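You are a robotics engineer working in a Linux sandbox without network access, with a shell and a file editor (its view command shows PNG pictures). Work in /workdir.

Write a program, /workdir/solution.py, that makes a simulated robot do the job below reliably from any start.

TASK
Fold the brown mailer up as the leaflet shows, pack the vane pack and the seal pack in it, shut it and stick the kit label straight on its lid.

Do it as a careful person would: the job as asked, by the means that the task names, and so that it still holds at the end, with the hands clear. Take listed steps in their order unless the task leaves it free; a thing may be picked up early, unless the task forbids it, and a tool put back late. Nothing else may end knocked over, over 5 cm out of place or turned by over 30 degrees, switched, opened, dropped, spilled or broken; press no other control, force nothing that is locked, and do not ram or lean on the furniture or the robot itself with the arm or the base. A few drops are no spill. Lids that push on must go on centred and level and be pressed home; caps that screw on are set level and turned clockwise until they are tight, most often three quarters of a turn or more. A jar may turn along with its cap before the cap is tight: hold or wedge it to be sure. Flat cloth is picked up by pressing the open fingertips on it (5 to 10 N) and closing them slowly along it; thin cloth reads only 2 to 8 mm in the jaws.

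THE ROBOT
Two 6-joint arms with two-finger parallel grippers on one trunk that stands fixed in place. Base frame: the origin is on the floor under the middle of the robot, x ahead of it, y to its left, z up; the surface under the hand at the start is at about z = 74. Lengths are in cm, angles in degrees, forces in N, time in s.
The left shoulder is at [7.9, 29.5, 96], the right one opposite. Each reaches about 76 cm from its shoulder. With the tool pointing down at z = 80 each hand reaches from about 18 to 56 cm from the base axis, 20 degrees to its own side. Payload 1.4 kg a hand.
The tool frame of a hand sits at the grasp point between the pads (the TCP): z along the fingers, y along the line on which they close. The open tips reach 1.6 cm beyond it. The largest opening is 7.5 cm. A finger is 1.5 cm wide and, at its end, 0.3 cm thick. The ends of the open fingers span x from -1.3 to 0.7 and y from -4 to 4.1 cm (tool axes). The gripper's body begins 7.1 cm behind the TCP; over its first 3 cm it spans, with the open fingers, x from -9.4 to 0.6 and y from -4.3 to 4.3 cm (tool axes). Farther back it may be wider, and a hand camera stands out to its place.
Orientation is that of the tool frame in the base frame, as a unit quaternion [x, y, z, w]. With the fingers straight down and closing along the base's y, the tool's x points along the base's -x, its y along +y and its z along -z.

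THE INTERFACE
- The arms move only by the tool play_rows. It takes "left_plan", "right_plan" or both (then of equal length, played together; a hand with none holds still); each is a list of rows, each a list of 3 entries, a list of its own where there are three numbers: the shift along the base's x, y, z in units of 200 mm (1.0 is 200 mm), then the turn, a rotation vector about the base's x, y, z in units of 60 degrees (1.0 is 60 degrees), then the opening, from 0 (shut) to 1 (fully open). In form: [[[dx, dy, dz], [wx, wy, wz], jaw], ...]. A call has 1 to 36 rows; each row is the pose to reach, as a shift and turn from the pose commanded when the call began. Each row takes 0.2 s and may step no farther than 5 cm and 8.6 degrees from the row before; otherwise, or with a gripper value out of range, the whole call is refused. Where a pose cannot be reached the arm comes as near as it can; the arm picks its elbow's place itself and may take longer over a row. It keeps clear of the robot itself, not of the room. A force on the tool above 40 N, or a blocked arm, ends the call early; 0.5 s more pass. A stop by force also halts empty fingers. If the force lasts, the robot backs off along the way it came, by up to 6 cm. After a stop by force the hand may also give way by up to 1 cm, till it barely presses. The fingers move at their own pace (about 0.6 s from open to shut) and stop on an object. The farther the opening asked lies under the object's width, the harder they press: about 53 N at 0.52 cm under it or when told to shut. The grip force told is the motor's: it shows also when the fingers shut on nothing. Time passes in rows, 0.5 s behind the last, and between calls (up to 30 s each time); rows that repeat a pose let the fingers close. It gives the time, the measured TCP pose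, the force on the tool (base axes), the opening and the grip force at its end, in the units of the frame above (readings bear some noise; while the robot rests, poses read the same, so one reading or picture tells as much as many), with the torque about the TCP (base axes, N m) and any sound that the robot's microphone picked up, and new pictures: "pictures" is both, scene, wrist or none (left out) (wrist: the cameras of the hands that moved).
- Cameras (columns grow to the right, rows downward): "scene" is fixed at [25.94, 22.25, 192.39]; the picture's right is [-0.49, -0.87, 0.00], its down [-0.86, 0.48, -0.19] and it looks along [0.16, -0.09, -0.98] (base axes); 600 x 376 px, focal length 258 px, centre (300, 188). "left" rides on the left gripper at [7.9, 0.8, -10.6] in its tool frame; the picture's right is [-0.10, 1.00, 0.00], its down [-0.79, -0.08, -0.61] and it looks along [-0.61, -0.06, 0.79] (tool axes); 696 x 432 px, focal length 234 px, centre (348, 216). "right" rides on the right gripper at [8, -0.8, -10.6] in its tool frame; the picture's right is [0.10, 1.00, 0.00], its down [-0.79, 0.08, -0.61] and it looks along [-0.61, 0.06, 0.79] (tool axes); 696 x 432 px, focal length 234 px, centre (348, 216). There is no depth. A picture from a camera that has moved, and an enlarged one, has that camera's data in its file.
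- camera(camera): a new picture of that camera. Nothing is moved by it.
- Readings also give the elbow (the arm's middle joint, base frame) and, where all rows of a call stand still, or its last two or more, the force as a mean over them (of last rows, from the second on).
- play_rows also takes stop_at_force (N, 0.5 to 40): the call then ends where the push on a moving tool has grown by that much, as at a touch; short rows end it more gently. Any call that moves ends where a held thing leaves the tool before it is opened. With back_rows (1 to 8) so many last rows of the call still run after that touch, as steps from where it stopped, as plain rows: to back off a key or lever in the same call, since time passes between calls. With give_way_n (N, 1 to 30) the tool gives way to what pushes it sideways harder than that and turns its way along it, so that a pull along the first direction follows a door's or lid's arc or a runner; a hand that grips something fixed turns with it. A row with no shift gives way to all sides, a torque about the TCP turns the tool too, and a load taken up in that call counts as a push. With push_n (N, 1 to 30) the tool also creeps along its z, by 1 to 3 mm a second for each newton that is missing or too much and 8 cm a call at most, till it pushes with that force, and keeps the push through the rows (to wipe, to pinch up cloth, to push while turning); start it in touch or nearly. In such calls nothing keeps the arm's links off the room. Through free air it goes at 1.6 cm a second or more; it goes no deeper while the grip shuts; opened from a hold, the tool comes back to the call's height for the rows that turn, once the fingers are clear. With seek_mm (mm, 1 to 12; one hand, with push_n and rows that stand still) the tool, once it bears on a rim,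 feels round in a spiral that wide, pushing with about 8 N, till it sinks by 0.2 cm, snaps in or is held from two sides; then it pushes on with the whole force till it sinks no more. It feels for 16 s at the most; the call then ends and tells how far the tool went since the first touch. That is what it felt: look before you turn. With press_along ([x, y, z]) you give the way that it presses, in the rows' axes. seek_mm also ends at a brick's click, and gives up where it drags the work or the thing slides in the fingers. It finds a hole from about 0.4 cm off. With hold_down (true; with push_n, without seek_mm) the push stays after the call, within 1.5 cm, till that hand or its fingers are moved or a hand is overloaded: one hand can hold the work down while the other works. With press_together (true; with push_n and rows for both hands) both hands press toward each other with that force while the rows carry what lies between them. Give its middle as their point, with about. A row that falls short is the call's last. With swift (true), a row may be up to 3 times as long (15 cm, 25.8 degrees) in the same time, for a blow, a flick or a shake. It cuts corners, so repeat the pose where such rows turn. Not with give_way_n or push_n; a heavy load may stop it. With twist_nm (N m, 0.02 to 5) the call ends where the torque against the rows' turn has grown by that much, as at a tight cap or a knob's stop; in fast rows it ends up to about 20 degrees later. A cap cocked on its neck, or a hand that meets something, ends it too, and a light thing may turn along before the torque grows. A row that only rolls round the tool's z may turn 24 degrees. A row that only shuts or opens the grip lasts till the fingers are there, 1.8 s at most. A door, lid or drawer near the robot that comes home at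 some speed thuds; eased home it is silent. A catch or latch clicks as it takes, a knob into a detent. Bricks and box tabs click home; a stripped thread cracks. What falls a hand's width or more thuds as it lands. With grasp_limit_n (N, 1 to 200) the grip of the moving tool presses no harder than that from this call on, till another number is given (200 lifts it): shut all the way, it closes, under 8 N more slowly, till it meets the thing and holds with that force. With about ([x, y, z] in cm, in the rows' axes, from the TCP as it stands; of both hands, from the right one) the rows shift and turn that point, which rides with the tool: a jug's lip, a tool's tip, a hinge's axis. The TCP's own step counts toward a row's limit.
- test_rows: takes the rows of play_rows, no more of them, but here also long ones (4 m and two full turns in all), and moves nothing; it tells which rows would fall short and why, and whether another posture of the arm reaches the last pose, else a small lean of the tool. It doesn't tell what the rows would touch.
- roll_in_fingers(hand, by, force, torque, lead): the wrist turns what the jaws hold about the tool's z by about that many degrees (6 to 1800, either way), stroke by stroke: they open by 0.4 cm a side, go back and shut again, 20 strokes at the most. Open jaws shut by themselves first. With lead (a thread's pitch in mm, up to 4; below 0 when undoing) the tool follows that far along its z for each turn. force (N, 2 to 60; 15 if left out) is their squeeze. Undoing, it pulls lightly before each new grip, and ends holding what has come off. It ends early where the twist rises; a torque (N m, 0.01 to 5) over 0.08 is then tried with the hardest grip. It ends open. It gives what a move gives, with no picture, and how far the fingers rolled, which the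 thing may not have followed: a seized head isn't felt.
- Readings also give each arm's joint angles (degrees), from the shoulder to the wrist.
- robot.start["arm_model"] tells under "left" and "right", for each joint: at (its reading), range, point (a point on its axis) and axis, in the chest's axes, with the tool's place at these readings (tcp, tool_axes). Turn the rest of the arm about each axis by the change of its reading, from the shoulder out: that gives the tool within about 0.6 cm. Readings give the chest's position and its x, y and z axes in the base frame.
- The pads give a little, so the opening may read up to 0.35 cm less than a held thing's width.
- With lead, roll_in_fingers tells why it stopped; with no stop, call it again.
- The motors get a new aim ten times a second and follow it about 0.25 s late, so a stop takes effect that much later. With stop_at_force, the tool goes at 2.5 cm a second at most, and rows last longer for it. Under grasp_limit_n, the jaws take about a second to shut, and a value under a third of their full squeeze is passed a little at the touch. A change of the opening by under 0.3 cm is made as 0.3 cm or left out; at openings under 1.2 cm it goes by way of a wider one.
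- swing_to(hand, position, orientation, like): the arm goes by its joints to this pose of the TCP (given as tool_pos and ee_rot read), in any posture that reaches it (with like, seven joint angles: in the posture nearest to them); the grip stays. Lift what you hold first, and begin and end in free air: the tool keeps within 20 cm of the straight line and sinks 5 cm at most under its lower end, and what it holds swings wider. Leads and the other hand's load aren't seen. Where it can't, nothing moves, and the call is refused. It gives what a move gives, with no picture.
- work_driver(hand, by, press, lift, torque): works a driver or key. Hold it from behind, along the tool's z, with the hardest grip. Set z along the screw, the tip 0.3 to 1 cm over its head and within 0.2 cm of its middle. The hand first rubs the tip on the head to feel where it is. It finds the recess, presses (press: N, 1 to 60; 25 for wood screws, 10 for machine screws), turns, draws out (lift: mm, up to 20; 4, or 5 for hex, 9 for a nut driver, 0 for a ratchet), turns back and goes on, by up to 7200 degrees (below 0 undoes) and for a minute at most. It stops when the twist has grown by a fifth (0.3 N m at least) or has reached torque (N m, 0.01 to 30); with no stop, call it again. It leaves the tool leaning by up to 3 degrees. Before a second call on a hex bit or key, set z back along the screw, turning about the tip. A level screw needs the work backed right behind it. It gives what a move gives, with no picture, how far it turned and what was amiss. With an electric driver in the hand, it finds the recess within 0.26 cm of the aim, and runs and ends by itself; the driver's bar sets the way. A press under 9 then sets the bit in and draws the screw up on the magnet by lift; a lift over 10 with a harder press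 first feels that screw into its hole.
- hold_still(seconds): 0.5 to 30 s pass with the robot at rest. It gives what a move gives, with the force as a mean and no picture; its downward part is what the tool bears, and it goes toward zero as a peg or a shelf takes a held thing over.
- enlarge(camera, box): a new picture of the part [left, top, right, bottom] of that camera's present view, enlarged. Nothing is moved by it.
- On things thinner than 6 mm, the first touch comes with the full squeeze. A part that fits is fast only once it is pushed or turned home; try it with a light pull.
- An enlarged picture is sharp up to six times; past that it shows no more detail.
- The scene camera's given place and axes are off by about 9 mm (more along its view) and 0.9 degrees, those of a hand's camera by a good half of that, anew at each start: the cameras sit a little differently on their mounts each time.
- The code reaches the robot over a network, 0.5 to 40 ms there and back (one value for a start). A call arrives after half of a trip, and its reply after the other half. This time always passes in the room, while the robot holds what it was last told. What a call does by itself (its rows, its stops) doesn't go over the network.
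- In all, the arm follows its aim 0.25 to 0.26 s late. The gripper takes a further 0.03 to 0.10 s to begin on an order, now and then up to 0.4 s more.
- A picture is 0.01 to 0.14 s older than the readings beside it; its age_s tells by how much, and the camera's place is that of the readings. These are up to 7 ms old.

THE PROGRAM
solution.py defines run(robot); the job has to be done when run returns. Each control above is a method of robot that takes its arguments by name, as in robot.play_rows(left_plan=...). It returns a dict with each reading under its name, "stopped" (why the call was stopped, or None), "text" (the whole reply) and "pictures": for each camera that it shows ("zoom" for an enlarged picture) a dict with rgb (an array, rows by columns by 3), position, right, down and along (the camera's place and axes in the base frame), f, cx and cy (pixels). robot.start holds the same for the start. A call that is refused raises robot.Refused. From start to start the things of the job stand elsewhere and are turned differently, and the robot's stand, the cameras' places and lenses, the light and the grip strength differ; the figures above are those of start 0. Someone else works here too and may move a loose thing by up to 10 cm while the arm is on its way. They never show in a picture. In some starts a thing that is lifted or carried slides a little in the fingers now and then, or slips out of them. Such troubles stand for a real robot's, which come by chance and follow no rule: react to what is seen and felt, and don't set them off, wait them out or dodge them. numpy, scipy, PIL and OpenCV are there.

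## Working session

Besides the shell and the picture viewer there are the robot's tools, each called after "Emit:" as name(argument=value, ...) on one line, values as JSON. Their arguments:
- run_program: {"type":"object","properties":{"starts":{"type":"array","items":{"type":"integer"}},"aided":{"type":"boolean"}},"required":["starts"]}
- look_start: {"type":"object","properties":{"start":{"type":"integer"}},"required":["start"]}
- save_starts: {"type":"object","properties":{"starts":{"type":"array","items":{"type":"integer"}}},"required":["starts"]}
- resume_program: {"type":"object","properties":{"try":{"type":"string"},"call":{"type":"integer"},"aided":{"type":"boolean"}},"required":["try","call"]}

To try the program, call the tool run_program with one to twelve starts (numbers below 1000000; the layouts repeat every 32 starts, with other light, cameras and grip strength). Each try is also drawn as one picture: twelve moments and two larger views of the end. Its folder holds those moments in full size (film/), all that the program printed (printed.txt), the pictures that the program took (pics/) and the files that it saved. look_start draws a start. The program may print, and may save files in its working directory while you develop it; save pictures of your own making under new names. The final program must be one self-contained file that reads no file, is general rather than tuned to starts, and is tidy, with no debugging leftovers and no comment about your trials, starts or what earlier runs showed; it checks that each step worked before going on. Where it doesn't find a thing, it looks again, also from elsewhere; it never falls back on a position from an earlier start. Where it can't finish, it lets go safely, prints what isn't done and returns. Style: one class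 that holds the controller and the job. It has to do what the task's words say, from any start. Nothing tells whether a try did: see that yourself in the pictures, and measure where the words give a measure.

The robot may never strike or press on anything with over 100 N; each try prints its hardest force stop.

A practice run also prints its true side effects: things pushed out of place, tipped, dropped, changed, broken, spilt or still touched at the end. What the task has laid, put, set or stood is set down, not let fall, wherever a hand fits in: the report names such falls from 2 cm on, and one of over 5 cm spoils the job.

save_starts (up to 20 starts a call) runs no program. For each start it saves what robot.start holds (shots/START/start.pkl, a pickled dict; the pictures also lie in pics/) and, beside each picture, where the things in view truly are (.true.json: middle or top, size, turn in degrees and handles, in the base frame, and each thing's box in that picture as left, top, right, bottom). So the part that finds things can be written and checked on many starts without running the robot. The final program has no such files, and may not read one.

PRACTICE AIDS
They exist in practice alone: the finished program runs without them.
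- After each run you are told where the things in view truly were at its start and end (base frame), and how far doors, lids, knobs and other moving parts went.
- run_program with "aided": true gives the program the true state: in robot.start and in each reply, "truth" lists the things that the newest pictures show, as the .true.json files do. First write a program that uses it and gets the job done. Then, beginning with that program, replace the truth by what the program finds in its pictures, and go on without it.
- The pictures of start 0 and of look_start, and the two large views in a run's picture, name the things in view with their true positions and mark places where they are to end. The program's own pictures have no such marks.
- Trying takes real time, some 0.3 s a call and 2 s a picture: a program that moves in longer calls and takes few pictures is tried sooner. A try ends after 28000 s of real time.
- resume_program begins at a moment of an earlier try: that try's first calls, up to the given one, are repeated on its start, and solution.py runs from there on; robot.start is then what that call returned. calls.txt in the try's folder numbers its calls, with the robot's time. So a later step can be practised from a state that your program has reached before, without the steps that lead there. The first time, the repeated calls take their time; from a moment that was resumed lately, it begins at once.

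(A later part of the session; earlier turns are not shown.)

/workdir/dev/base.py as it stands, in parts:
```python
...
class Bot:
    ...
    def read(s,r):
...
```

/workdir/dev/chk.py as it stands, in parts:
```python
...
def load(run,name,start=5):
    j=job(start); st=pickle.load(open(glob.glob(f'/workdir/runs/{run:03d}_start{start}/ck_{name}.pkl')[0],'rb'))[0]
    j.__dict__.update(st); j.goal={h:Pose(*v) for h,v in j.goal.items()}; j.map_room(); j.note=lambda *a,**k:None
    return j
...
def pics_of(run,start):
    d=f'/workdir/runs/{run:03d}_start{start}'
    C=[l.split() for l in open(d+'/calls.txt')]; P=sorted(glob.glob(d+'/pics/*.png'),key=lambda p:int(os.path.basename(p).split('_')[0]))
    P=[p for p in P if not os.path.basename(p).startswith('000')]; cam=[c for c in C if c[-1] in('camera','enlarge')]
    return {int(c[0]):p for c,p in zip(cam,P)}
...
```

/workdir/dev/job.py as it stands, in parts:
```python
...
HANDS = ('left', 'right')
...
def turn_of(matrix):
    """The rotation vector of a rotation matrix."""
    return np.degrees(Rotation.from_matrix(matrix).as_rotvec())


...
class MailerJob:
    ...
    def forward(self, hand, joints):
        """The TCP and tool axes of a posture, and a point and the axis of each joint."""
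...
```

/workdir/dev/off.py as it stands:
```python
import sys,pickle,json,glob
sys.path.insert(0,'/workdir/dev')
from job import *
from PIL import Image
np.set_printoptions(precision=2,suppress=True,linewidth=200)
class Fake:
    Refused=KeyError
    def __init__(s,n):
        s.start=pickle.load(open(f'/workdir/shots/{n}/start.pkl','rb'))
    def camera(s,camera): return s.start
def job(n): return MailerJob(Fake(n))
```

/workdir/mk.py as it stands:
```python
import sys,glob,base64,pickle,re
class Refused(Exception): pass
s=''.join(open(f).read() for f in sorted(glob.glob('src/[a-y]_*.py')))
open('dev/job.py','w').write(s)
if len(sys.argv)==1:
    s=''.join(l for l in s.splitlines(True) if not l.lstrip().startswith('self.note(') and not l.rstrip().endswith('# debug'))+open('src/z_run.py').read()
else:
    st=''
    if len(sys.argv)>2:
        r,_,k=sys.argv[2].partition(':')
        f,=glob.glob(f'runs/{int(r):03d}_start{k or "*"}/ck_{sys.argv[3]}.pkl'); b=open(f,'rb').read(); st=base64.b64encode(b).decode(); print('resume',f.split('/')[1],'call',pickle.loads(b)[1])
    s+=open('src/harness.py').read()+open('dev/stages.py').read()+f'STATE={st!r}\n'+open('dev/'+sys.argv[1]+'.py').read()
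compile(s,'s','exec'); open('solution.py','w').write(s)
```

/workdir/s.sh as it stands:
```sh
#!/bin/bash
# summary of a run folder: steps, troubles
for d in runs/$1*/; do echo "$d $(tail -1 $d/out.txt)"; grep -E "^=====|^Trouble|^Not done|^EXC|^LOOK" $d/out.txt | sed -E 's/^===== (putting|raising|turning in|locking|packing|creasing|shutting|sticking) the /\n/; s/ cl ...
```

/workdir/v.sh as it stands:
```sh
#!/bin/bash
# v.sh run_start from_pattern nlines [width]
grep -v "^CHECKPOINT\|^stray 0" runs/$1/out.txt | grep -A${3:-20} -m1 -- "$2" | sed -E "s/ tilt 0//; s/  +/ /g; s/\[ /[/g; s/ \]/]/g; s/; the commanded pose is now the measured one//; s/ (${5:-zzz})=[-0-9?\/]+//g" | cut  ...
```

Emit:
run_program(starts=[6,7,10,11], aided=true)

```text
start 6: the program ran to its end; ended at 1481 s after 828 calls; force stops 0; side effects: none; picture: runs/114_start6/film.png
truly, at the start (base frame, cm): brown mailer middle [40.9, 10.3, 74.1], turned -135.0 degrees; vane pack middle [38.0, 33.5, 74.9], turned 63.0 degrees; brown mailer inside top [41.1, 10.0, 74.3], turned -135.0 degrees; seal pack middle [26.7, 31.8, 74.8], turned -102.0 degrees; kit label middle [44.7, -30.3, 81.5], turned -97.0 degrees; brown mailer right inner wall middle [26.5, -3.9, 74.1], turned to 0.0 degrees (shut 90.0, open 0.0); brown mailer right wall top middle [29.0, -1.5, 74.1], turned to 0.0 degrees (shut 90.0, open 0.0); brown mailer right outer wall middle [31.5, 1.1, 74.1], turned to 0.0 degrees (shut 90.0, open 0.0); brown mailer right back ear middle [38.6, -4.9, 74.1], turned to 0.0 degrees (shut 90.0, open 0.0); brown mailer right front ear middle [25.6, 8.3, 74.1], turned to -0.0 degrees (shut 90.0, open 0.0); brown mailer front wall middle [34.3, 16.9, 74.1], turned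 to 0.0 degrees (shut 90.0, open 0.0); brown mailer left front ear middle [43.1, 25.5, 74.1], turned to -0.0 degrees (shut 90.0, open 0.0); brown mailer right lid wing middle [46.1, -10.9, 74.1], turned to 0.0 degrees (shut 90.0, open 0.0); brown mailer back wall middle [47.5, 3.6, 74.1], turned to -0.0 degrees (shut 90.0, open 0.0); brown mailer left outer wall middle [50.2, 19.5, 74.1], turned to 0.0 degrees (shut 90.0, open 0.0); brown mailer left wall top middle [52.7, 22.0, 74.1], turned to 0.0 degrees (shut 90.0, open 0.0)
truly, at the end (base frame, cm): brown mailer middle [42.9, 9.4, 74.1], turned 3.0 degrees; kit label middle [44.8, 9.4, 80.6], turned 3.0 degrees; label feeder middle [48.0, -30.8, 77.7], turned -97.0 degrees; brown mailer back wall middle [42.6, 15.4, 77.4], turned to 91.1 degrees (shut 90.0, open 0.0); brown mailer left wall top middle [33.4, 8.9, 80.7], turned to 85.1 degrees (shut 90.0, open 0.0); brown mailer left lid wing middle [34.6, 9.0, 78.0], turned to 98.7 degrees (shut 90.0, open 0.0); brown mailer left outer wall middle [33.1, 8.8, 77.4], turned to 89.6 degrees (shut 90.0, open 0.0); brown mailer left inner wall middle [33.8, 8.9, 77.5], turned to 94.3 degrees (shut 90.0, open 0.0); brown mailer lid middle [42.9, 9.4, 80.4], turned to 91.1 degrees (shut 90.0, open 0.0); brown mailer right wall top middle [52.4, 9.9, 80.7], turned to 82.1 degrees (shut 90.0, open 0.0); brown mailer right lid wing middle [51.2, 9.8, 78.0], turned to 98.8 degrees (shut 90.0, open 0.0); brown mailer right inner wall middle [52.0, 9.8, 77.5], turned to 97.2 degrees (shut 90.0, open 0.0)
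truly, parts that move: brown mailer right inner wall turns from 90 (shut) to 0 (open) degrees: 0 at the start, -0.1 to 110.2 on the way, 97.2 at the end; brown mailer right wall top turns from 90 (shut) to 0 (open) degrees: 0 at the start, 0 to 84.9 on the way, 82.1 at the end; brown mailer right outer wall turns from 90 (shut) to 0 (open) degrees: 0 at the start, 0 to 90 on the way, 89.6 at the end; brown mailer right back ear turns from 90 (shut) to 0 (open) degrees: 0 at the start, -45.3 to 161.6 on the way, 89.5 at the end; brown mailer right front ear turns from 90 (shut) to 0 (open) degrees: -0 at the start, -33.9 to 172 on the way, 89.5 at the end; brown mailer front wall turns from 90 (shut) to 0 (open) degrees: 0 at the start, 0 to 148.4 on the way, 89.3 at the end; brown mailer left front ear turns from 90 (shut) to 0 (open) degrees: -0 at the start, -33.9 to 172 on the way, 89.5 at the end; brown mailer right lid wing turns from 90 (shut) to 0 (open) degrees: 0 at the start, -1.8 to 172 on the way, 98.8 at the end

start 7: the program ran to its end; ended at 1373 s after 764 calls; force stops 0; side effects: none; picture: runs/114_start7/film.png
truly, at the start (base frame, cm): brown mailer middle [47.1, -5.3, 74.1], turned -39.0 degrees; vane pack middle [31.1, 20.5, 74.9], turned -42.0 degrees; brown mailer inside top [47.3, -5.0, 74.3], turned -39.0 degrees; seal pack middle [37.2, 34.2, 74.8], turned -23.0 degrees; kit label middle [49.5, -36.8, 81.5], turned -78.0 degrees; brown mailer left inner wall middle [31.4, 7.5, 74.1], turned to 0.0 degrees (shut 90.0, open 0.0); brown mailer left wall top middle [34.2, 5.2, 74.1], turned to 0.0 degrees (shut 90.0, open 0.0); brown mailer left outer wall middle [36.9, 3.0, 74.1], turned to 0.0 degrees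 (shut 90.0, open 0.0); brown mailer left back ear middle [43.5, 9.6, 74.1], turned to 0.0 degrees (shut 90.0, open 0.0); brown mailer left front ear middle [31.7, -4.7, 74.1], turned to -0.0 degrees (shut 90.0, open 0.0); brown mailer left lid wing middle [50.3, 16.2, 74.1], turned to 0.0 degrees (shut 90.0, open 0.0); brown mailer front wall middle [41.2, -12.6, 74.1], turned to 0.0 degrees (shut 90.0, open 0.0); brown mailer back wall middle [53.0, 2.0, 74.1], turned to -0.0 degrees (shut 90.0, open 0.0); brown mailer right front ear middle [50.7, -20.2, 74.1], turned to -0.0 degrees (shut 90.0, open 0.0); brown mailer lid middle [58.9, 9.1, 74.1], turned to -0.0 degrees (shut 90.0, open 0.0); brown mailer right outer wall middle [57.2, -13.6, 74.1], turned to 0.0 degrees (shut 90.0, open 0.0)
truly, at the end (base frame, cm): brown mailer middle [42.3, 8.7, 74.1], turned -34.0 degrees; kit label middle [43.6, 7.9, 80.6], turned -36.0 degrees; label feeder middle [52.7, -36.1, 77.7], turned -78.0 degrees; brown mailer left wall top middle [34.5, 14.1, 80.7], turned to 87.3 degrees (shut 90.0, open 0.0); brown mailer left outer wall middle [34.2, 14.3, 77.4], turned to 89.6 degrees (shut 90.0, open 0.0); brown mailer left inner wall middle [34.8, 13.9, 77.5], turned to 92.1 degrees (shut 90.0, open 0.0); brown mailer left lid wing middle [35.5, 13.4, 78.0], turned to 98.8 degrees (shut 90.0, open 0.0); brown mailer back wall middle [45.8, 13.7, 77.4], turned to 91.2 degrees (shut 90.0, open 0.0); brown mailer lid middle [42.3, 8.7, 80.4], turned to 91.0 degrees (shut 90.0, open 0.0); brown mailer tuck flap middle [39.0, 3.8, 77.3], turned to 88.6 degrees (shut 90.0, open 0.0)
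truly, parts that move: brown mailer left inner wall turns from 90 (shut) to 0 (open) degrees: 0 at the start, 0 to 111.4 on the way, 92.1 at the end; brown mailer left wall top turns from 90 (shut) to 0 (open) degrees: 0 at the start, 0 to 96.7 on the way, 87.3 at the end; brown mailer left outer wall turns from 90 (shut) to 0 (open) degrees: 0 at the start, 0 to 90.4 on the way, 89.6 at the end; brown mailer left back ear turns from 90 (shut) to 0 (open) degrees: 0 at the start, -43 to 155.9 on the way, 89.5 at the end; brown mailer left front ear turns from 90 (shut) to 0 (open) degrees: -0 at the start, -35.7 to 172 on the way, 89.6 at the end; brown mailer left lid wing turns from 90 (shut) to 0 (open) degrees: 0 at the start, 0 to 172 on the way, 98.8 at the end; brown mailer front wall turns from 90 (shut) to 0 (open) degrees: 0 at the start, 0 to 148.7 on the way, 89.2 at the end; brown mailer back wall turns from 90 (shut) to 0 (open) degrees: -0 at the start, -0 to 150.5 on the way, 91.2 at the end

start 10: the program ran to its end; ended at 1015 s after 569 calls; force stops 3, the hardest at 40 N; side effects: none; picture: runs/114_start10/film.png
truly, at the start (base frame, cm): brown mailer middle [46.4, -2.4, 74.1], turned 102.0 degrees; vane pack middle [33.3, 27.0, 74.9], turned 134.0 degrees; brown mailer inside top [46.0, -2.5, 74.3], turned 102.0 degrees; seal pack middle [59.0, 37.4, 74.8], turned -146.0 degrees; kit label middle [51.3, -32.4, 81.5], turned -91.0 degrees; brown mailer right back ear middle [34.7, 7.5, 74.1], turned to 0.0 degrees (shut 90.0, open 0.0); brown mailer right lid wing middle [25.7, 4.4, 74.1], turned to 0.0 degrees (shut 90.0, open 0.0); brown mailer right wall top middle [42.8, 13.9, 74.1], turned to 0.0 degrees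 (shut 90.0, open 0.0); brown mailer right inner wall middle [42.0, 17.3, 74.1], turned to 0.0 degrees (shut 90.0, open 0.0); brown mailer right outer wall middle [43.6, 10.4, 74.1], turned to 0.0 degrees (shut 90.0, open 0.0); brown mailer back wall middle [37.2, -4.5, 74.1], turned to -0.0 degrees (shut 90.0, open 0.0); brown mailer lid middle [28.2, -6.5, 74.1], turned to -0.0 degrees (shut 90.0, open 0.0); brown mailer right front ear middle [52.8, 11.5, 74.1], turned to -0.0 degrees (shut 90.0, open 0.0); brown mailer tuck flap middle [19.5, -8.4, 74.1], turned to -0.0 degrees (shut 90.0, open 0.0); brown mailer front wall middle [55.6, -0.4, 74.1], turned to 0.0 degrees (shut 90.0, open 0.0); brown mailer left lid wing middle [30.5, -17.3, 74.1], turned to 0.0 degrees (shut 90.0, open 0.0)
truly, at the end (base frame, cm): brown mailer middle [41.0, -9.6, 74.1], turned -100.0 degrees; vane pack middle [39.7, 53.9, 74.9], turned -179.0 degrees; brown mailer inside top [41.4, -9.7, 74.3], turned -100.0 degrees; seal pack middle [27.9, 54.2, 74.8], turned -179.0 degrees; kit label middle [51.3, -32.4, 81.5], turned -91.0 degrees; brown mailer right inner wall middle [37.7, -28.4, 77.1], turned to 0.3 degrees (shut 90.0, open 0.0); brown mailer right lid wing middle [45.5, -21.7, 86.7], turned to -1.3 degrees (shut 90.0, open 0.0); brown mailer right wall top middle [38.1, -25.9, 74.6], turned to 41.5 degrees (shut 90.0, open 0.0); brown mailer right outer wall middle [38.7, -22.5, 74.3], turned to 1.9 degrees (shut 90.0, open 0.0); brown mailer right front ear middle [36.0, -18.6, 77.2], turned to 85.8 degrees (shut 90.0, open 0.0); brown mailer right back ear middle [42.8, -19.5, 77.3], turned to 90.8 degrees (shut 90.0, open 0.0); label feeder middle [54.6, -32.4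, 77.7], turned -91.0 degrees; brown mailer tuck flap middle [47.0, -10.6, 95.5], turned to 13.6 degrees (shut 90.0, open 0.0); brown mailer lid middle [47.3, -10.7, 86.6], turned to -1.0 degrees (shut 90.0, open 0.0); brown mailer front wall middle [35.0, -8.5, 77.4], turned to 91.1 degrees (shut 90.0, open 0.0); brown mailer back wall middle [47.1, -10.6, 77.4], turned to 89.1 degrees (shut 90.0, open 0.0)
truly, parts that move: brown mailer right back ear turns from 90 (shut) to 0 (open) degrees: 0 at the start, -47.3 to 158 on the way, 90.8 at the end; brown mailer right lid wing turns from 90 (shut) to 0 (open) degrees: 0 at the start, -1.4 to 0.1 on the way, -1.3 at the end; brown mailer right wall top turns from 90 (shut) to 0 (open) degrees: 0 at the start, 0 to 82.5 on the way, 41.5 at the end; brown mailer right inner wall turns from 90 (shut) to 0 (open) degrees: 0 at the start, 0 to 13.3 on the way, 0.3 at the end; brown mailer right outer wall turns from 90 (shut) to 0 (open) degrees: 0 at the start, 0 to 15.1 on the way, 1.9 at the end; brown mailer back wall turns from 90 (shut) to 0 (open) degrees: -0 at the start, -0 to 151.7 on the way, 89.1 at the end; brown mailer lid turns from 90 (shut) to 0 (open) degrees: -0 at the start, -10.5 to 7.3 on the way, -1 at the end; brown mailer right front ear turns from 90 (shut) to 0 (open) degrees: -0 at the start, -43.4 to 172 on the way, 85.8 at the end

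start 11: the program ran to its end; ended at 1469 s after 804 calls; force stops 0; side effects: none; picture: runs/114_start11/film.png
truly, at the start (base frame, cm): brown mailer middle [36.5, 9.1, 74.1], turned -98.0 degrees; vane pack middle [37.4, 39.6, 74.9], turned -164.0 degrees; brown mailer inside top [36.9, 9.1, 74.3], turned -98.0 degrees; seal pack middle [52.8, 51.4, 74.8], turned -48.0 degrees; kit label middle [53.8, -24.7, 81.5], turned -62.0 degrees; brown mailer right front ear middle [25.6, -1.7, 74.1], turned to -0.0 degrees (shut 90.0, open 0.0); brown mailer left inner wall middle [39.4, 29.1, 74.1], turned to 0.0 degrees (shut 90.0, open 0.0); brown mailer right outer wall middle [34.6, -3.9, 74.1], turned to 0.0 degrees (shut 90.0, open 0.0); brown mailer right wall top middle [34.1, -7.4, 74.1], turned to 0.0 degrees (shut 90.0, open 0.0); brown mailer left wall top middle [38.9, 25.6, 74.1], turned to 0.0 degrees (shut 90.0, open 0.0); brown mailer right inner wall middle [33.6, -10.9, 74.1], turned to 0.0 degrees (shut 90.0, open 0.0); brown mailer front wall middle [27.2, 10.4, 74.1], turned to 0.0 degrees (shut 90.0, open 0.0); brown mailer left outer wall middle [38.4, 22.1, 74.1], turned to 0.0 degrees (shut 90.0, open 0.0); brown mailer left front ear middle [29.1, 22.6, 74.1], turned to -0.0 degrees (shut 90.0, open 0.0); brown mailer right back ear middle [43.9, -4.3, 74.1], turned to 0.0 degrees (shut 90.0, open 0.0); brown mailer left back ear middle [47.4, 19.9, 74.1], turned to 0.0 degrees (shut 90.0, open 0.0)
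truly, at the end (base frame, cm): brown mailer middle [43.0, 8.6, 74.1], turned -30.0 degrees; kit label middle [44.4, 7.8, 80.6], turned -31.0 degrees; brown mailer left wall top middle [34.8, 13.4, 80.6], turned to 90.9 degrees (shut 90.0, open 0.0); brown mailer left outer wall middle [34.5, 13.6, 77.4], turned to 89.6 degrees (shut 90.0, open 0.0); brown mailer left inner wall middle [35.1, 13.2, 77.4], turned to 88.5 degrees (shut 90.0, open 0.0); brown mailer left lid wing middle [35.8, 12.8, 78.0], turned to 98.5 degrees (shut 90.0, open 0.0); brown mailer back wall middle [46.1, 13.9, 77.4], turned to 91.2 degrees (shut 90.0, open 0.0); label feeder middle [56.7, -23.1, 77.7], turned -62.0 degrees; brown mailer lid middle [43.1, 8.7, 80.4], turned to 91.0 degrees (shut 90.0, open 0.0)
truly, parts that move: brown mailer right front ear turns from 90 (shut) to 0 (open) degrees: -0 at the start, -24.2 to 172 on the way, 89.5 at the end; brown mailer left inner wall turns from 90 (shut) to 0 (open) degrees: 0 at the start, -0.1 to 102.1 on the way, 88.5 at the end; brown mailer right outer wall turns from 90 (shut) to 0 (open) degrees: 0 at the start, 0 to 90.4 on the way, 89.6 at the end; brown mailer right wall top turns from 90 (shut) to 0 (open) degrees: 0 at the start, -0.1 to 98.7 on the way, 86.4 at the end; brown mailer left wall top turns from 90 (shut) to 0 (open) degrees: 0 at the start, 0 to 92.8 on the way, 90.9 at the end; brown mailer right inner wall turns from 90 (shut) to 0 (open) degrees: 0 at the start, -0.6 to 108.2 on the way, 92.9 at the end; brown mailer front wall turns from 90 (shut) to 0 (open) degrees: 0 at the start, 0 to 145.2 on the way, 89.2 at the end; brown mailer left outer wall turns from 90 (shut) to 0 (open) degrees: 0 at the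 start, -0.1 to 90.4 on the way, 89.6 at the end
```

```bash
cd /workdir && ./s.sh 114; grep -h ">>" runs/114_start*/out.txt | sed -E 's/[-0-9.]+/N/g' | cut -c1-140 | sort | uniq -c | sort -rn | head -30; for d in runs/114_start*; do grep "^label" $d/out.txt | tail -1; done
```

```text
runs/114_start10/ real 1270 cpu 112
 seal pack aside @54 L1 | vane pack aside @83 L2 | back wall @129 L3 L4 L5 L6 L7 L8 L9 | front wall @427 L10 L11 | left ears @524 L12 L13 | left side @632 L14 | right ears @703 L15 L16 | right side @812 L17 !a move has been stopped. L18 !a move has been stopped. L19 !the jaws have missed the front. L20 !the jaws have missed the front. L21 !the jaws have missed the front. L22 !a move has been stopped. L23 Not done: locking the right side, and all after it (it has not worked in several tries). 

runs/114_start11/ real 1977 cpu 170
 seal pack aside @56 | vane pack aside @57 L1 | back wall @84 L2 L3 L4 L5 L6 L7 L8 L9 L10 | front wall @432 L11 L12 L13 | left ears @553 L14 L15 | left side @662 L16 | right ears @745 L17 L18 | right side @855 L19 L20 | vane pack @957 L21 | seal pack @992 L22 | flap @1026 L23 | left wing @1070 L24 L25 | right wing @1148 L26 | lid @1189 L27 L28 | label on @1286 L29 L30 L31 L32 

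runs/114_start6/ real 2034 cpu 168
 vane pack aside @53 L1 | seal pack aside @102 L2 | back wall @132 L3 L4 L5 L6 L7 L8 L9 | front wall @434 L10 L11 | left ears @528 L12 L13 | left side @633 L14 | right ears @717 L15 L16 | right side @825 L17 L18 | vane pack @945 L19 | seal pack @977 L20 | flap @1007 L21 | left wing @1054 L22 L23 | right wing @1129 L24 L25 | lid @1203 L26 | label on @1263 L27 L28 L29 L30 L31 

runs/114_start7/ real 1880 cpu 144
 seal pack aside @53 L1 | vane pack aside @96 L2 | back wall @125 L3 L4 L5 L6 | front wall @351 L7 L8 | left ears @445 L9 L10 | left side @551 L11 | right ears @624 L12 L13 | right side @731 L14 L15 | vane pack @866 L16 | seal pack @900 L17 | flap @931 L18 | left wing @977 L19 | right wing @1017 L20 L21 | lid @1092 L22 L23 | label on @1185 L24 L25 L26 L27 

      8    >> the right forearm leant on something, up to N N
      7    >> heard: click, click
      6    >> stopped in row N (right hand): the held thing left the tool; the commanded pose is now the measured one
      4    >> stopped in row N (left hand): the held thing left the tool; the commanded pose is now the measured one
      2    >> stopped in row N (right hand): the force on the tool passed its limit at N N (the readings are from after the stop); the commanded pos
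      1    >> stopped in row N (left hand): the force on the tool passed its limit at N N (the readings are from after the stop); the commanded pose
label scene [-0.4   0.1  -1.71] 0.958311944296762
label scene [-0.2  -0.2  -0.97] 0.9353165900219268
label scene [-0.5   0.1  -1.96] 0.9483592714367824
```

```bash
cd /workdir && ./v.sh 114_start10 "===== locking the right" 60 230 "lfe|lbe|flap|lt|li|lo|lw|rw"
```

```text
===== locking the right side clock 812
here [40.47 8.06 -89.71] -0.2
place [39. 0. -96.] 2.5
carry front right [3.73 3.73 3.73]
826 #449 pinch front back=89 rfe=86 rbe=91 box [39.7, 8.0] -89.0 r [3.2 -6.49 3.28] want [3. -6.18 3.8] F [1.89 -1.11 0.4] w 0.2
LOOK 17 #458 box [38.5 -0. -96.3] err [0.3 0.1 -0.3] back=89/89 rfe=90/86 rbe=94/91
852 #463 pinch front back=89 rfe=86 rbe=91 box [38.0, 0.0] -95.0 l [-6.01 -6.58 4.11] want [-6. -6.15 4.3] F [-1.13 0.18 0.3] w 0.26
860 #468 caught back=89 rfe=86 rbe=91 box [38.0, 0.0] -95.0 r [23.31 -0.16 0.18] want [23.6 -0. 0.23] F [6.85 -1.86 2.6] w 0.0
863 #470 47 back=89? rfe=86 rbe=91 ro=15 rt=14 ri=13 box [38.1, 0.0] -95.0 r [21.37 0.15 6.41] want [21.3 0. 6.66] F [2.87 -1.39 -1.6] w 0.0
871 #474 curled back=89 rfe=86 rbe=91 ro=2 rt=43 box [38.1, 0.0] -95.0 r [23.24 -0.02 0.98] want [23.17 0. 1.25] F [-1.28 -4.77 4.3] w 0.0
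 >> stopped in row 7 (right hand): the force on the tool passed its limit at 40 N (the readings are from after the stop)
Trouble with locking the right side: a move has been stopped.
LOOK 18 #485 box [38.4 -0.1 -95.4] err [0.2 0. -0.4] back=88/89 rfe=90/86 rbe=94/91 rt=45/42
here [38.44 -0.06 -95.44] 3.3
896 #490 pinch front back=89 rfe=86 rbe=91? ro=2 rt=42 box [38.2, -0.1] -95.0 l [-6.41 -6.38 3.95] want [-6. -6.15 4.3] F [-0.32 1.28 1.5] w 0.24
 >> stopped in row 9 (right hand): the force on the tool passed its limit at 40 N (the readings are from after the stop)
Trouble with locking the right side: a move has been stopped.
LOOK 19 #502 box [38.5 0.1 -96.3] err [0.3 -0. -0.3] back=88/89 rfe=90/86 rbe=94/91 rt=45/42
here [38.49 0.08 -96.26] 3.8
923 #507 pinch front back=89? rfe=86 rbe=91 ro=2 rt=42 box [40.2, -3.8] -95.0 l [-4.73 -3.78 6.79] want [-6. -6.15 4.3] F [-1.48 -1.17 11.4] w 0.0
Trouble with locking the right side: the jaws have missed the front.
LOOK 20 #517 box [38.7 -1.5 -97.6] err [0.3 -0. -0.6] back=88/89 rfe=90/86 rbe=95/91 rt=44/42
here [38.71 -1.52 -97.58] 3.6
946 #522 pinch front back=89? rfe=86 rbe=91 ro=2 rt=42 box [40.6, -5.5] -97.0 l [-4.82 -3.66 6.8] want [-6. -6.15 4.3] F [-2.89 -2.5 10.3] w 0.0
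Trouble with locking the right side: the jaws have missed the front.
LOOK 21 #532 box [39.1 -3.5 -98.3] err [0.3 -0. -0.3] back=88/89 rfe=90/86 rbe=95/91 rt=44/42
here [39.09 -3.51 -98.28] 3.7
971 #537 pinch front back=89 rfe=86 rbe=91 ro=2 rt=42 box [40.8, -7.5] -99.0 l [-4.8 -3.59 6.84] want [-6. -6.15 4.3] F [-2.53 -0.67 10.] w 0.0
Trouble with locking the right side: the jaws have missed the front.
LOOK 22 #547 box [39.5 -5.4 -99.3] err [0.2 0. -0.3] back=89/89 rfe=90/86 rbe=95/91 rt=43/42
here [39.49 -5.39 -99.3] 3.7
 >> stopped in row 1 (left hand): the force on the tool passed its limit at 40 N (the readings are from after the stop)
Trouble with locking the right side: a move has been stopped.
LOOK 23 #562 box [41.2 -9.6 -100.4] err [0.2 -0. -0.4] back=88/89 rfe=90/86 rbe=95/91 rt=43/42
Not done: locking the right side, and all after it (it has not worked in several tries).
1015 #569 END back=89 rfe=86 rbe=91 ro=2 rt=42 box [41.0, -9.6] -100.0
real 1270 cpu 112
```

```bash
cd /workdir && python mk.py && cat > /tmp/t.py <<'E'
import sys,re; sys.path.insert(0,'/workdir/dev')
from chk import *
for run,st in((114,10),(112,9),(114,6)):
    L=open(f'/workdir/runs/{run:03d}_start{st}/out.txt').read().split('\n'); P=pics_of(run,st)
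    S=pickle.load(open(f'/workdir/shots/{st}/start.pkl','rb')); T={}
    for h in HANDS:
        p=S['pictures'][h]; t,R=np.array(S[h+'_tool_pos']),Rotation.from_quat(S[h+'_ee_rot']).as_matrix()
        T[h]=R.T@(np.array(p['position'])-t),R.T@np.column_stack([p['right'],p['down'],p['along']])
    j=job(st); ev=''; last=None
    for l in L:
        if 'stopped in row' in l: ev+=re.search(r'\((\w)',l)[1]+('F' if 'force' in l else 'h')+' '
        if l.startswith('LOOK'):
            n,c=l.split()[1],int(l.split()[2][1:]); s=pickle.load(open(f'/workdir/runs/{run:03d}_start{st}/ck_look{n}.pkl','rb'))[0]; o=[]
            for h,k in(('left',c-2),('right',c)):
                d=json.load(open(P[k][:-4]+'.json')); R=np.column_stack([d['right'],d['down'],d['along']])@T[h][1].T; u,_,v=np.linalg.svd(R); R=u@v; t=np.array(d['position'])-R@T[h][0]
                a=j.forward(h,s['aim'][h]); o+=[t-a[0],turn_of(R@a[1].T)]
            o=np.array(o)
            if ev or last is None or np.abs(o-last).max()>.25: print(run,st,n,ev,*o)
            ev=''; last=o
E
python /tmp/t.py
```

```text
114 10 1  [-0.18  0.12 -0.01] [0.2  0.   0.08] [-0.09  0.04  0.02] [ 0.02 -0.1  -0.03]
114 10 4  [ 0.01  0.16 -0.01] [ 0.34 -0.16 -0.1 ] [-0.05 -0.08  0.03] [-0.07  0.3  -0.07]
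114 10 5  [-0.1   0.01 -0.03] [-0.13  0.17 -0.09] [-0.12 -0.18 -0.01] [-0.12  0.39  0.21]
114 10 6  [ 0.07  0.03 -0.07] [0.22 0.08 0.07] [-0.17 -0.05  0.03] [-0.1   0.13  0.19]
114 10 7  [-0.   -0.02 -0.01] [0.15 0.19 0.19] [-0.09 -0.06  0.06] [0.16 0.1  0.01]
114 10 8  [-0.13 -0.06 -0.02] [-0.2   0.27  0.09] [ 0.02  0.01 -0.08] [ 0.08 -0.06  0.06]
114 10 11  [-0.12 -0.04 -0.18] [-0.05  0.43 -0.08] [-0.06 -0.07  0.16] [ 0.01 -0.06 -0.04]
114 10 12  [-0.01  0.07 -0.05] [ 0.2   0.17 -0.16] [-0.09 -0.08  0.17] [-0.02 -0.05 -0.1 ]
114 10 13  [-0.09 -0.02 -0.06] [-0.27 -0.11 -0.02] [-0.1  -0.09  0.15] [-0.16 -0.1   0.02]
114 10 14 lh lh  [-0.27  0.04 -0.3 ] [-0.45  1.01 -0.19] [-0.32 -0.23 -0.19] [0.45 0.59 0.56]
114 10 15  [-0.4   0.12 -0.14] [-0.05  1.18 -0.25] [-0.3  -0.29 -0.16] [0.39 0.55 0.5 ]
114 10 16  [-0.35  0.1  -0.07] [ 0.08  0.83 -0.43] [-0.25 -0.11 -0.41] [0.87 0.39 0.36]
114 10 17  [-0.33  0.17 -0.  ] [ 0.14  0.77 -0.31] [-0.4  -0.16 -0.33] [0.54 0.44 0.67]
114 10 18 rF  [-0.31  0.5  -0.16] [-0.03  1.22 -0.49] [-0.12 -0.19 -0.48] [-1.21  0.15 -0.83]
114 10 19 rF  [-0.32  0.37 -0.1 ] [ 0.07  1.43 -0.26] [-0.08 -0.06 -0.09] [-0.13 -0.17 -0.24]
114 10 20  [-0.23  0.6  -0.18] [-0.21  1.38 -0.16] [-0.11 -0.09  0.02] [-0.05 -0.32 -0.15]
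114 10 21  [-0.33  0.44 -0.1 ] [-0.29  1.66 -0.19] [-0.11 -0.03 -0.07] [-0.03  0.09 -0.15]
114 10 22  [-0.18  0.43 -0.22] [-0.51  1.34 -0.28] [-0.18 -0.06  0.04] [-0.14 -0.06 -0.27]
114 10 23 lF  [-0.31  0.27 -0.18] [-0.49  0.95 -0.05] [-0.03 -0.06 -0.02] [ 0.32 -0.06 -0.06]
112 9 1  [-0.07  0.12 -0.1 ] [-0.1   0.25  0.1 ] [ 0.07 -0.17 -0.08] [-0.3  -0.23 -0.03]
112 9 2  [ 0.08  0.04 -0.02] [ 0.03  0.16 -0.17] [ 0.05 -0.16 -0.06] [-0.3  -0.27 -0.04]
112 9 4  [ 0.04 -0.11 -0.09] [-0.36  0.19 -0.24] [ 0.02  0.02 -0.03] [-0.    0.18 -0.21]
112 9 5  [-0.08 -0.05 -0.01] [ 0.22  0.34 -0.19] [-0.02 -0.01 -0.14] [0.4  0.12 0.12]
112 9 6  [-0.1  -0.12  0.04] [-0.12  0.24  0.21] [-0.07 -0.1  -0.03] [-0.11 -0.03  0.1 ]
112 9 7  [ 0.16  0.01 -0.09] [ 0.04 -0.11 -0.09] [0.02 0.01 0.05] [-0.12 -0.   -0.03]
112 9 8  [ 0.02 -0.01 -0.11] [-0.24 -0.   -0.02] [-0.24  0.01 -0.02] [-0.07  0.13 -0.03]
112 9 9 lh  [-0.07 -0.1  -0.09] [-0.84  0.44  0.07] [-0.28 -0.39 -0.01] [0.02 0.58 0.63]
112 9 10  [-0.06 -0.06 -0.08] [-0.79  0.41  0.1 ] [-0.21 -0.21 -0.14] [0.6  0.62 0.23]
112 9 11  [-0.09 -0.08 -0.01] [-0.58  0.24 -0.45] [-0.18 -0.23 -0.12] [0.43 0.8  0.55]
112 9 12 rh rh  [-0.42  0.11 -0.43] [-0.56  0.61 -0.61] [-0.41  0.11 -0.28] [0.68 0.92 0.06]
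112 9 16  [-0.32  0.14 -0.32] [-0.73  0.42 -0.32] [-0.42  0.16 -0.34] [0.61 1.02 0.44]
112 9 17  [-0.27  0.23 -0.45] [-0.73  0.42 -0.3 ] [-0.48  0.1  -0.14] [0.28 0.75 0.26]
112 9 22  [-0.36  0.17 -0.45] [-0.82  0.58 -0.34] [-0.39  0.12 -0.13] [0.58 1.26 0.16]
112 9 23  [-0.35  0.23 -0.35] [-0.69  0.46 -0.24] [-0.27  0.31 -0.09] [0.76 0.7  0.04]
112 9 24  [-0.34  0.24 -0.32] [-0.64  0.41 -0.21] [-0.61  0.24 -0.09] [0.38 1.06 0.37]
112 9 25  [-0.36  0.21 -0.37] [-0.75  0.6  -0.33] [-0.3   0.07 -0.17] [0.78 1.05 0.34]
112 9 26 rF  [-0.52  0.37 -0.3 ] [ 1.26  1.18 -0.1 ] [ 0.07 -0.36 -0.23] [-1.12  0.1  -0.69]
112 9 27  [-0.56  0.51 -0.53] [ 1.15  1.64 -0.02] [-0.05 -0.35 -0.33] [-0.88  0.28 -0.38]
112 9 28  [-0.55  0.57 -0.5 ] [1.17 1.29 0.12] [ 0.   -0.29 -0.37] [-1.05  0.29 -0.3 ]
114 6 1  [-0.12  0.15 -0.08] [ 0.26 -0.15  0.08] [-0.13  0.03 -0.11] [0.11 0.33 0.12]
114 6 2  [ 0.08  0.2  -0.06] [ 0.25  0.17 -0.17] [-0.15  0.04 -0.1 ] [0.13 0.3  0.1 ]
114 6 3  [-0.    0.09  0.05] [ 0.05 -0.13 -0.07] [ 0.02 -0.06 -0.07] [-0.08  0.12  0.15]
114 6 5  [-0.01  0.16 -0.16] [-0.12  0.2   0.18] [-0.09 -0.01 -0.13] [ 0.05  0.04 -0.17]
114 6 6  [ 0.04  0.11 -0.01] [ 0.23 -0.02 -0.26] [ 0.05 -0.09 -0.1 ] [-0.02  0.02  0.13]
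114 6 7  [-0.02  0.18  0.01] [ 0.21 -0.03 -0.09] [-0.05  0.09 -0.2 ] [0.31 0.13 0.19]
114 6 8  [ 0.05  0.04 -0.  ] [-0.04 -0.06 -0.06] [-0.07  0.04 -0.16] [-0.21  0.16  0.09]
114 6 9  [-0.03  0.04 -0.01] [0.08 0.04 0.18] [-0.04  0.1  -0.03] [ 0.4   0.11 -0.15]
114 6 11  [0.01 0.18 0.16] [ 0.45 -0.41 -0.08] [-0.01  0.08 -0.1 ] [-0.19 -0.02 -0.11]
114 6 12  [-0.11  0.14 -0.02] [ 0.07 -0.08 -0.12] [ 0.    0.04 -0.05] [-0.3  -0.1  -0.15]
114 6 14  [0.03 0.07 0.03] [ 0.19 -0.17  0.04] [-0.11  0.01  0.09] [ 0.09 -0.16 -0.05]
114 6 15  [0.06 0.14 0.09] [ 0.34 -0.26  0.04] [-0.07  0.04 -0.11] [0.07 0.13 0.09]
114 6 16  [-0.14  0.09  0.07] [ 0.14 -0.04  0.09] [-0.06  0.01 -0.06] [ 0.46  0.23 -0.2 ]
114 6 17  [-0.14  0.11  0.11] [ 0.2  -0.12  0.19] [-0.06 -0.08 -0.03] [-0.   -0.15  0.19]
114 6 18 rh rh  [ 0.03  0.06 -0.15] [ 0.35 -0.08 -0.33] [-0.17 -0.09 -0.15] [-0.22  0.39  0.21]
114 6 20  [ 0.14  0.07 -0.11] [ 0.36  0.1  -0.41] [-0.1  -0.15 -0.09] [-0.24  0.27  0.19]
114 6 21  [0.1  0.04 0.02] [ 0.15 -0.29 -0.47] [-0.07 -0.2  -0.01] [-0.05  0.26 -0.18]
114 6 23  [ 0.03  0.08 -0.12] [ 0.11 -0.02 -0.17] [ 0.03 -0.04 -0.12] [-0.04  0.1  -0.06]
114 6 24  [-0.01  0.02 -0.05] [ 0.06 -0.32 -0.39] [ 0.05 -0.1  -0.09] [-0.09  0.09 -0.13]
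114 6 25  [ 0.08  0.03 -0.24] [-0.04  0.36 -0.23] [-0.01 -0.06  0.15] [-0.35 -0.19 -0.27]
114 6 26  [0.22 0.12 0.04] [ 0.4  -0.49 -0.27] [-0.1   0.06  0.02] [ 0.01  0.18 -0.06]
114 6 27  [0.08 0.06 0.05] [ 0.69 -0.64 -0.51] [-0.05 -0.24  0.02] [-0.31  0.2  -0.09]
114 6 28  [ 0.08  0.04 -0.13] [ 0.08 -0.02 -0.29] [-0.07 -0.15 -0.03] [-0.25  0.27  0.22]
114 6 29  [ 0.19  0.08 -0.13] [ 0.15  0.   -0.3 ] [-0.09 -0.1  -0.01] [-0.35  0.14 -0.06]
114 6 30  [-0.05 -0.07 -0.13] [ 0.18  0.25 -0.45] [-0.13  0.11 -0.08] [ 0.14  0.25 -0.04]
```

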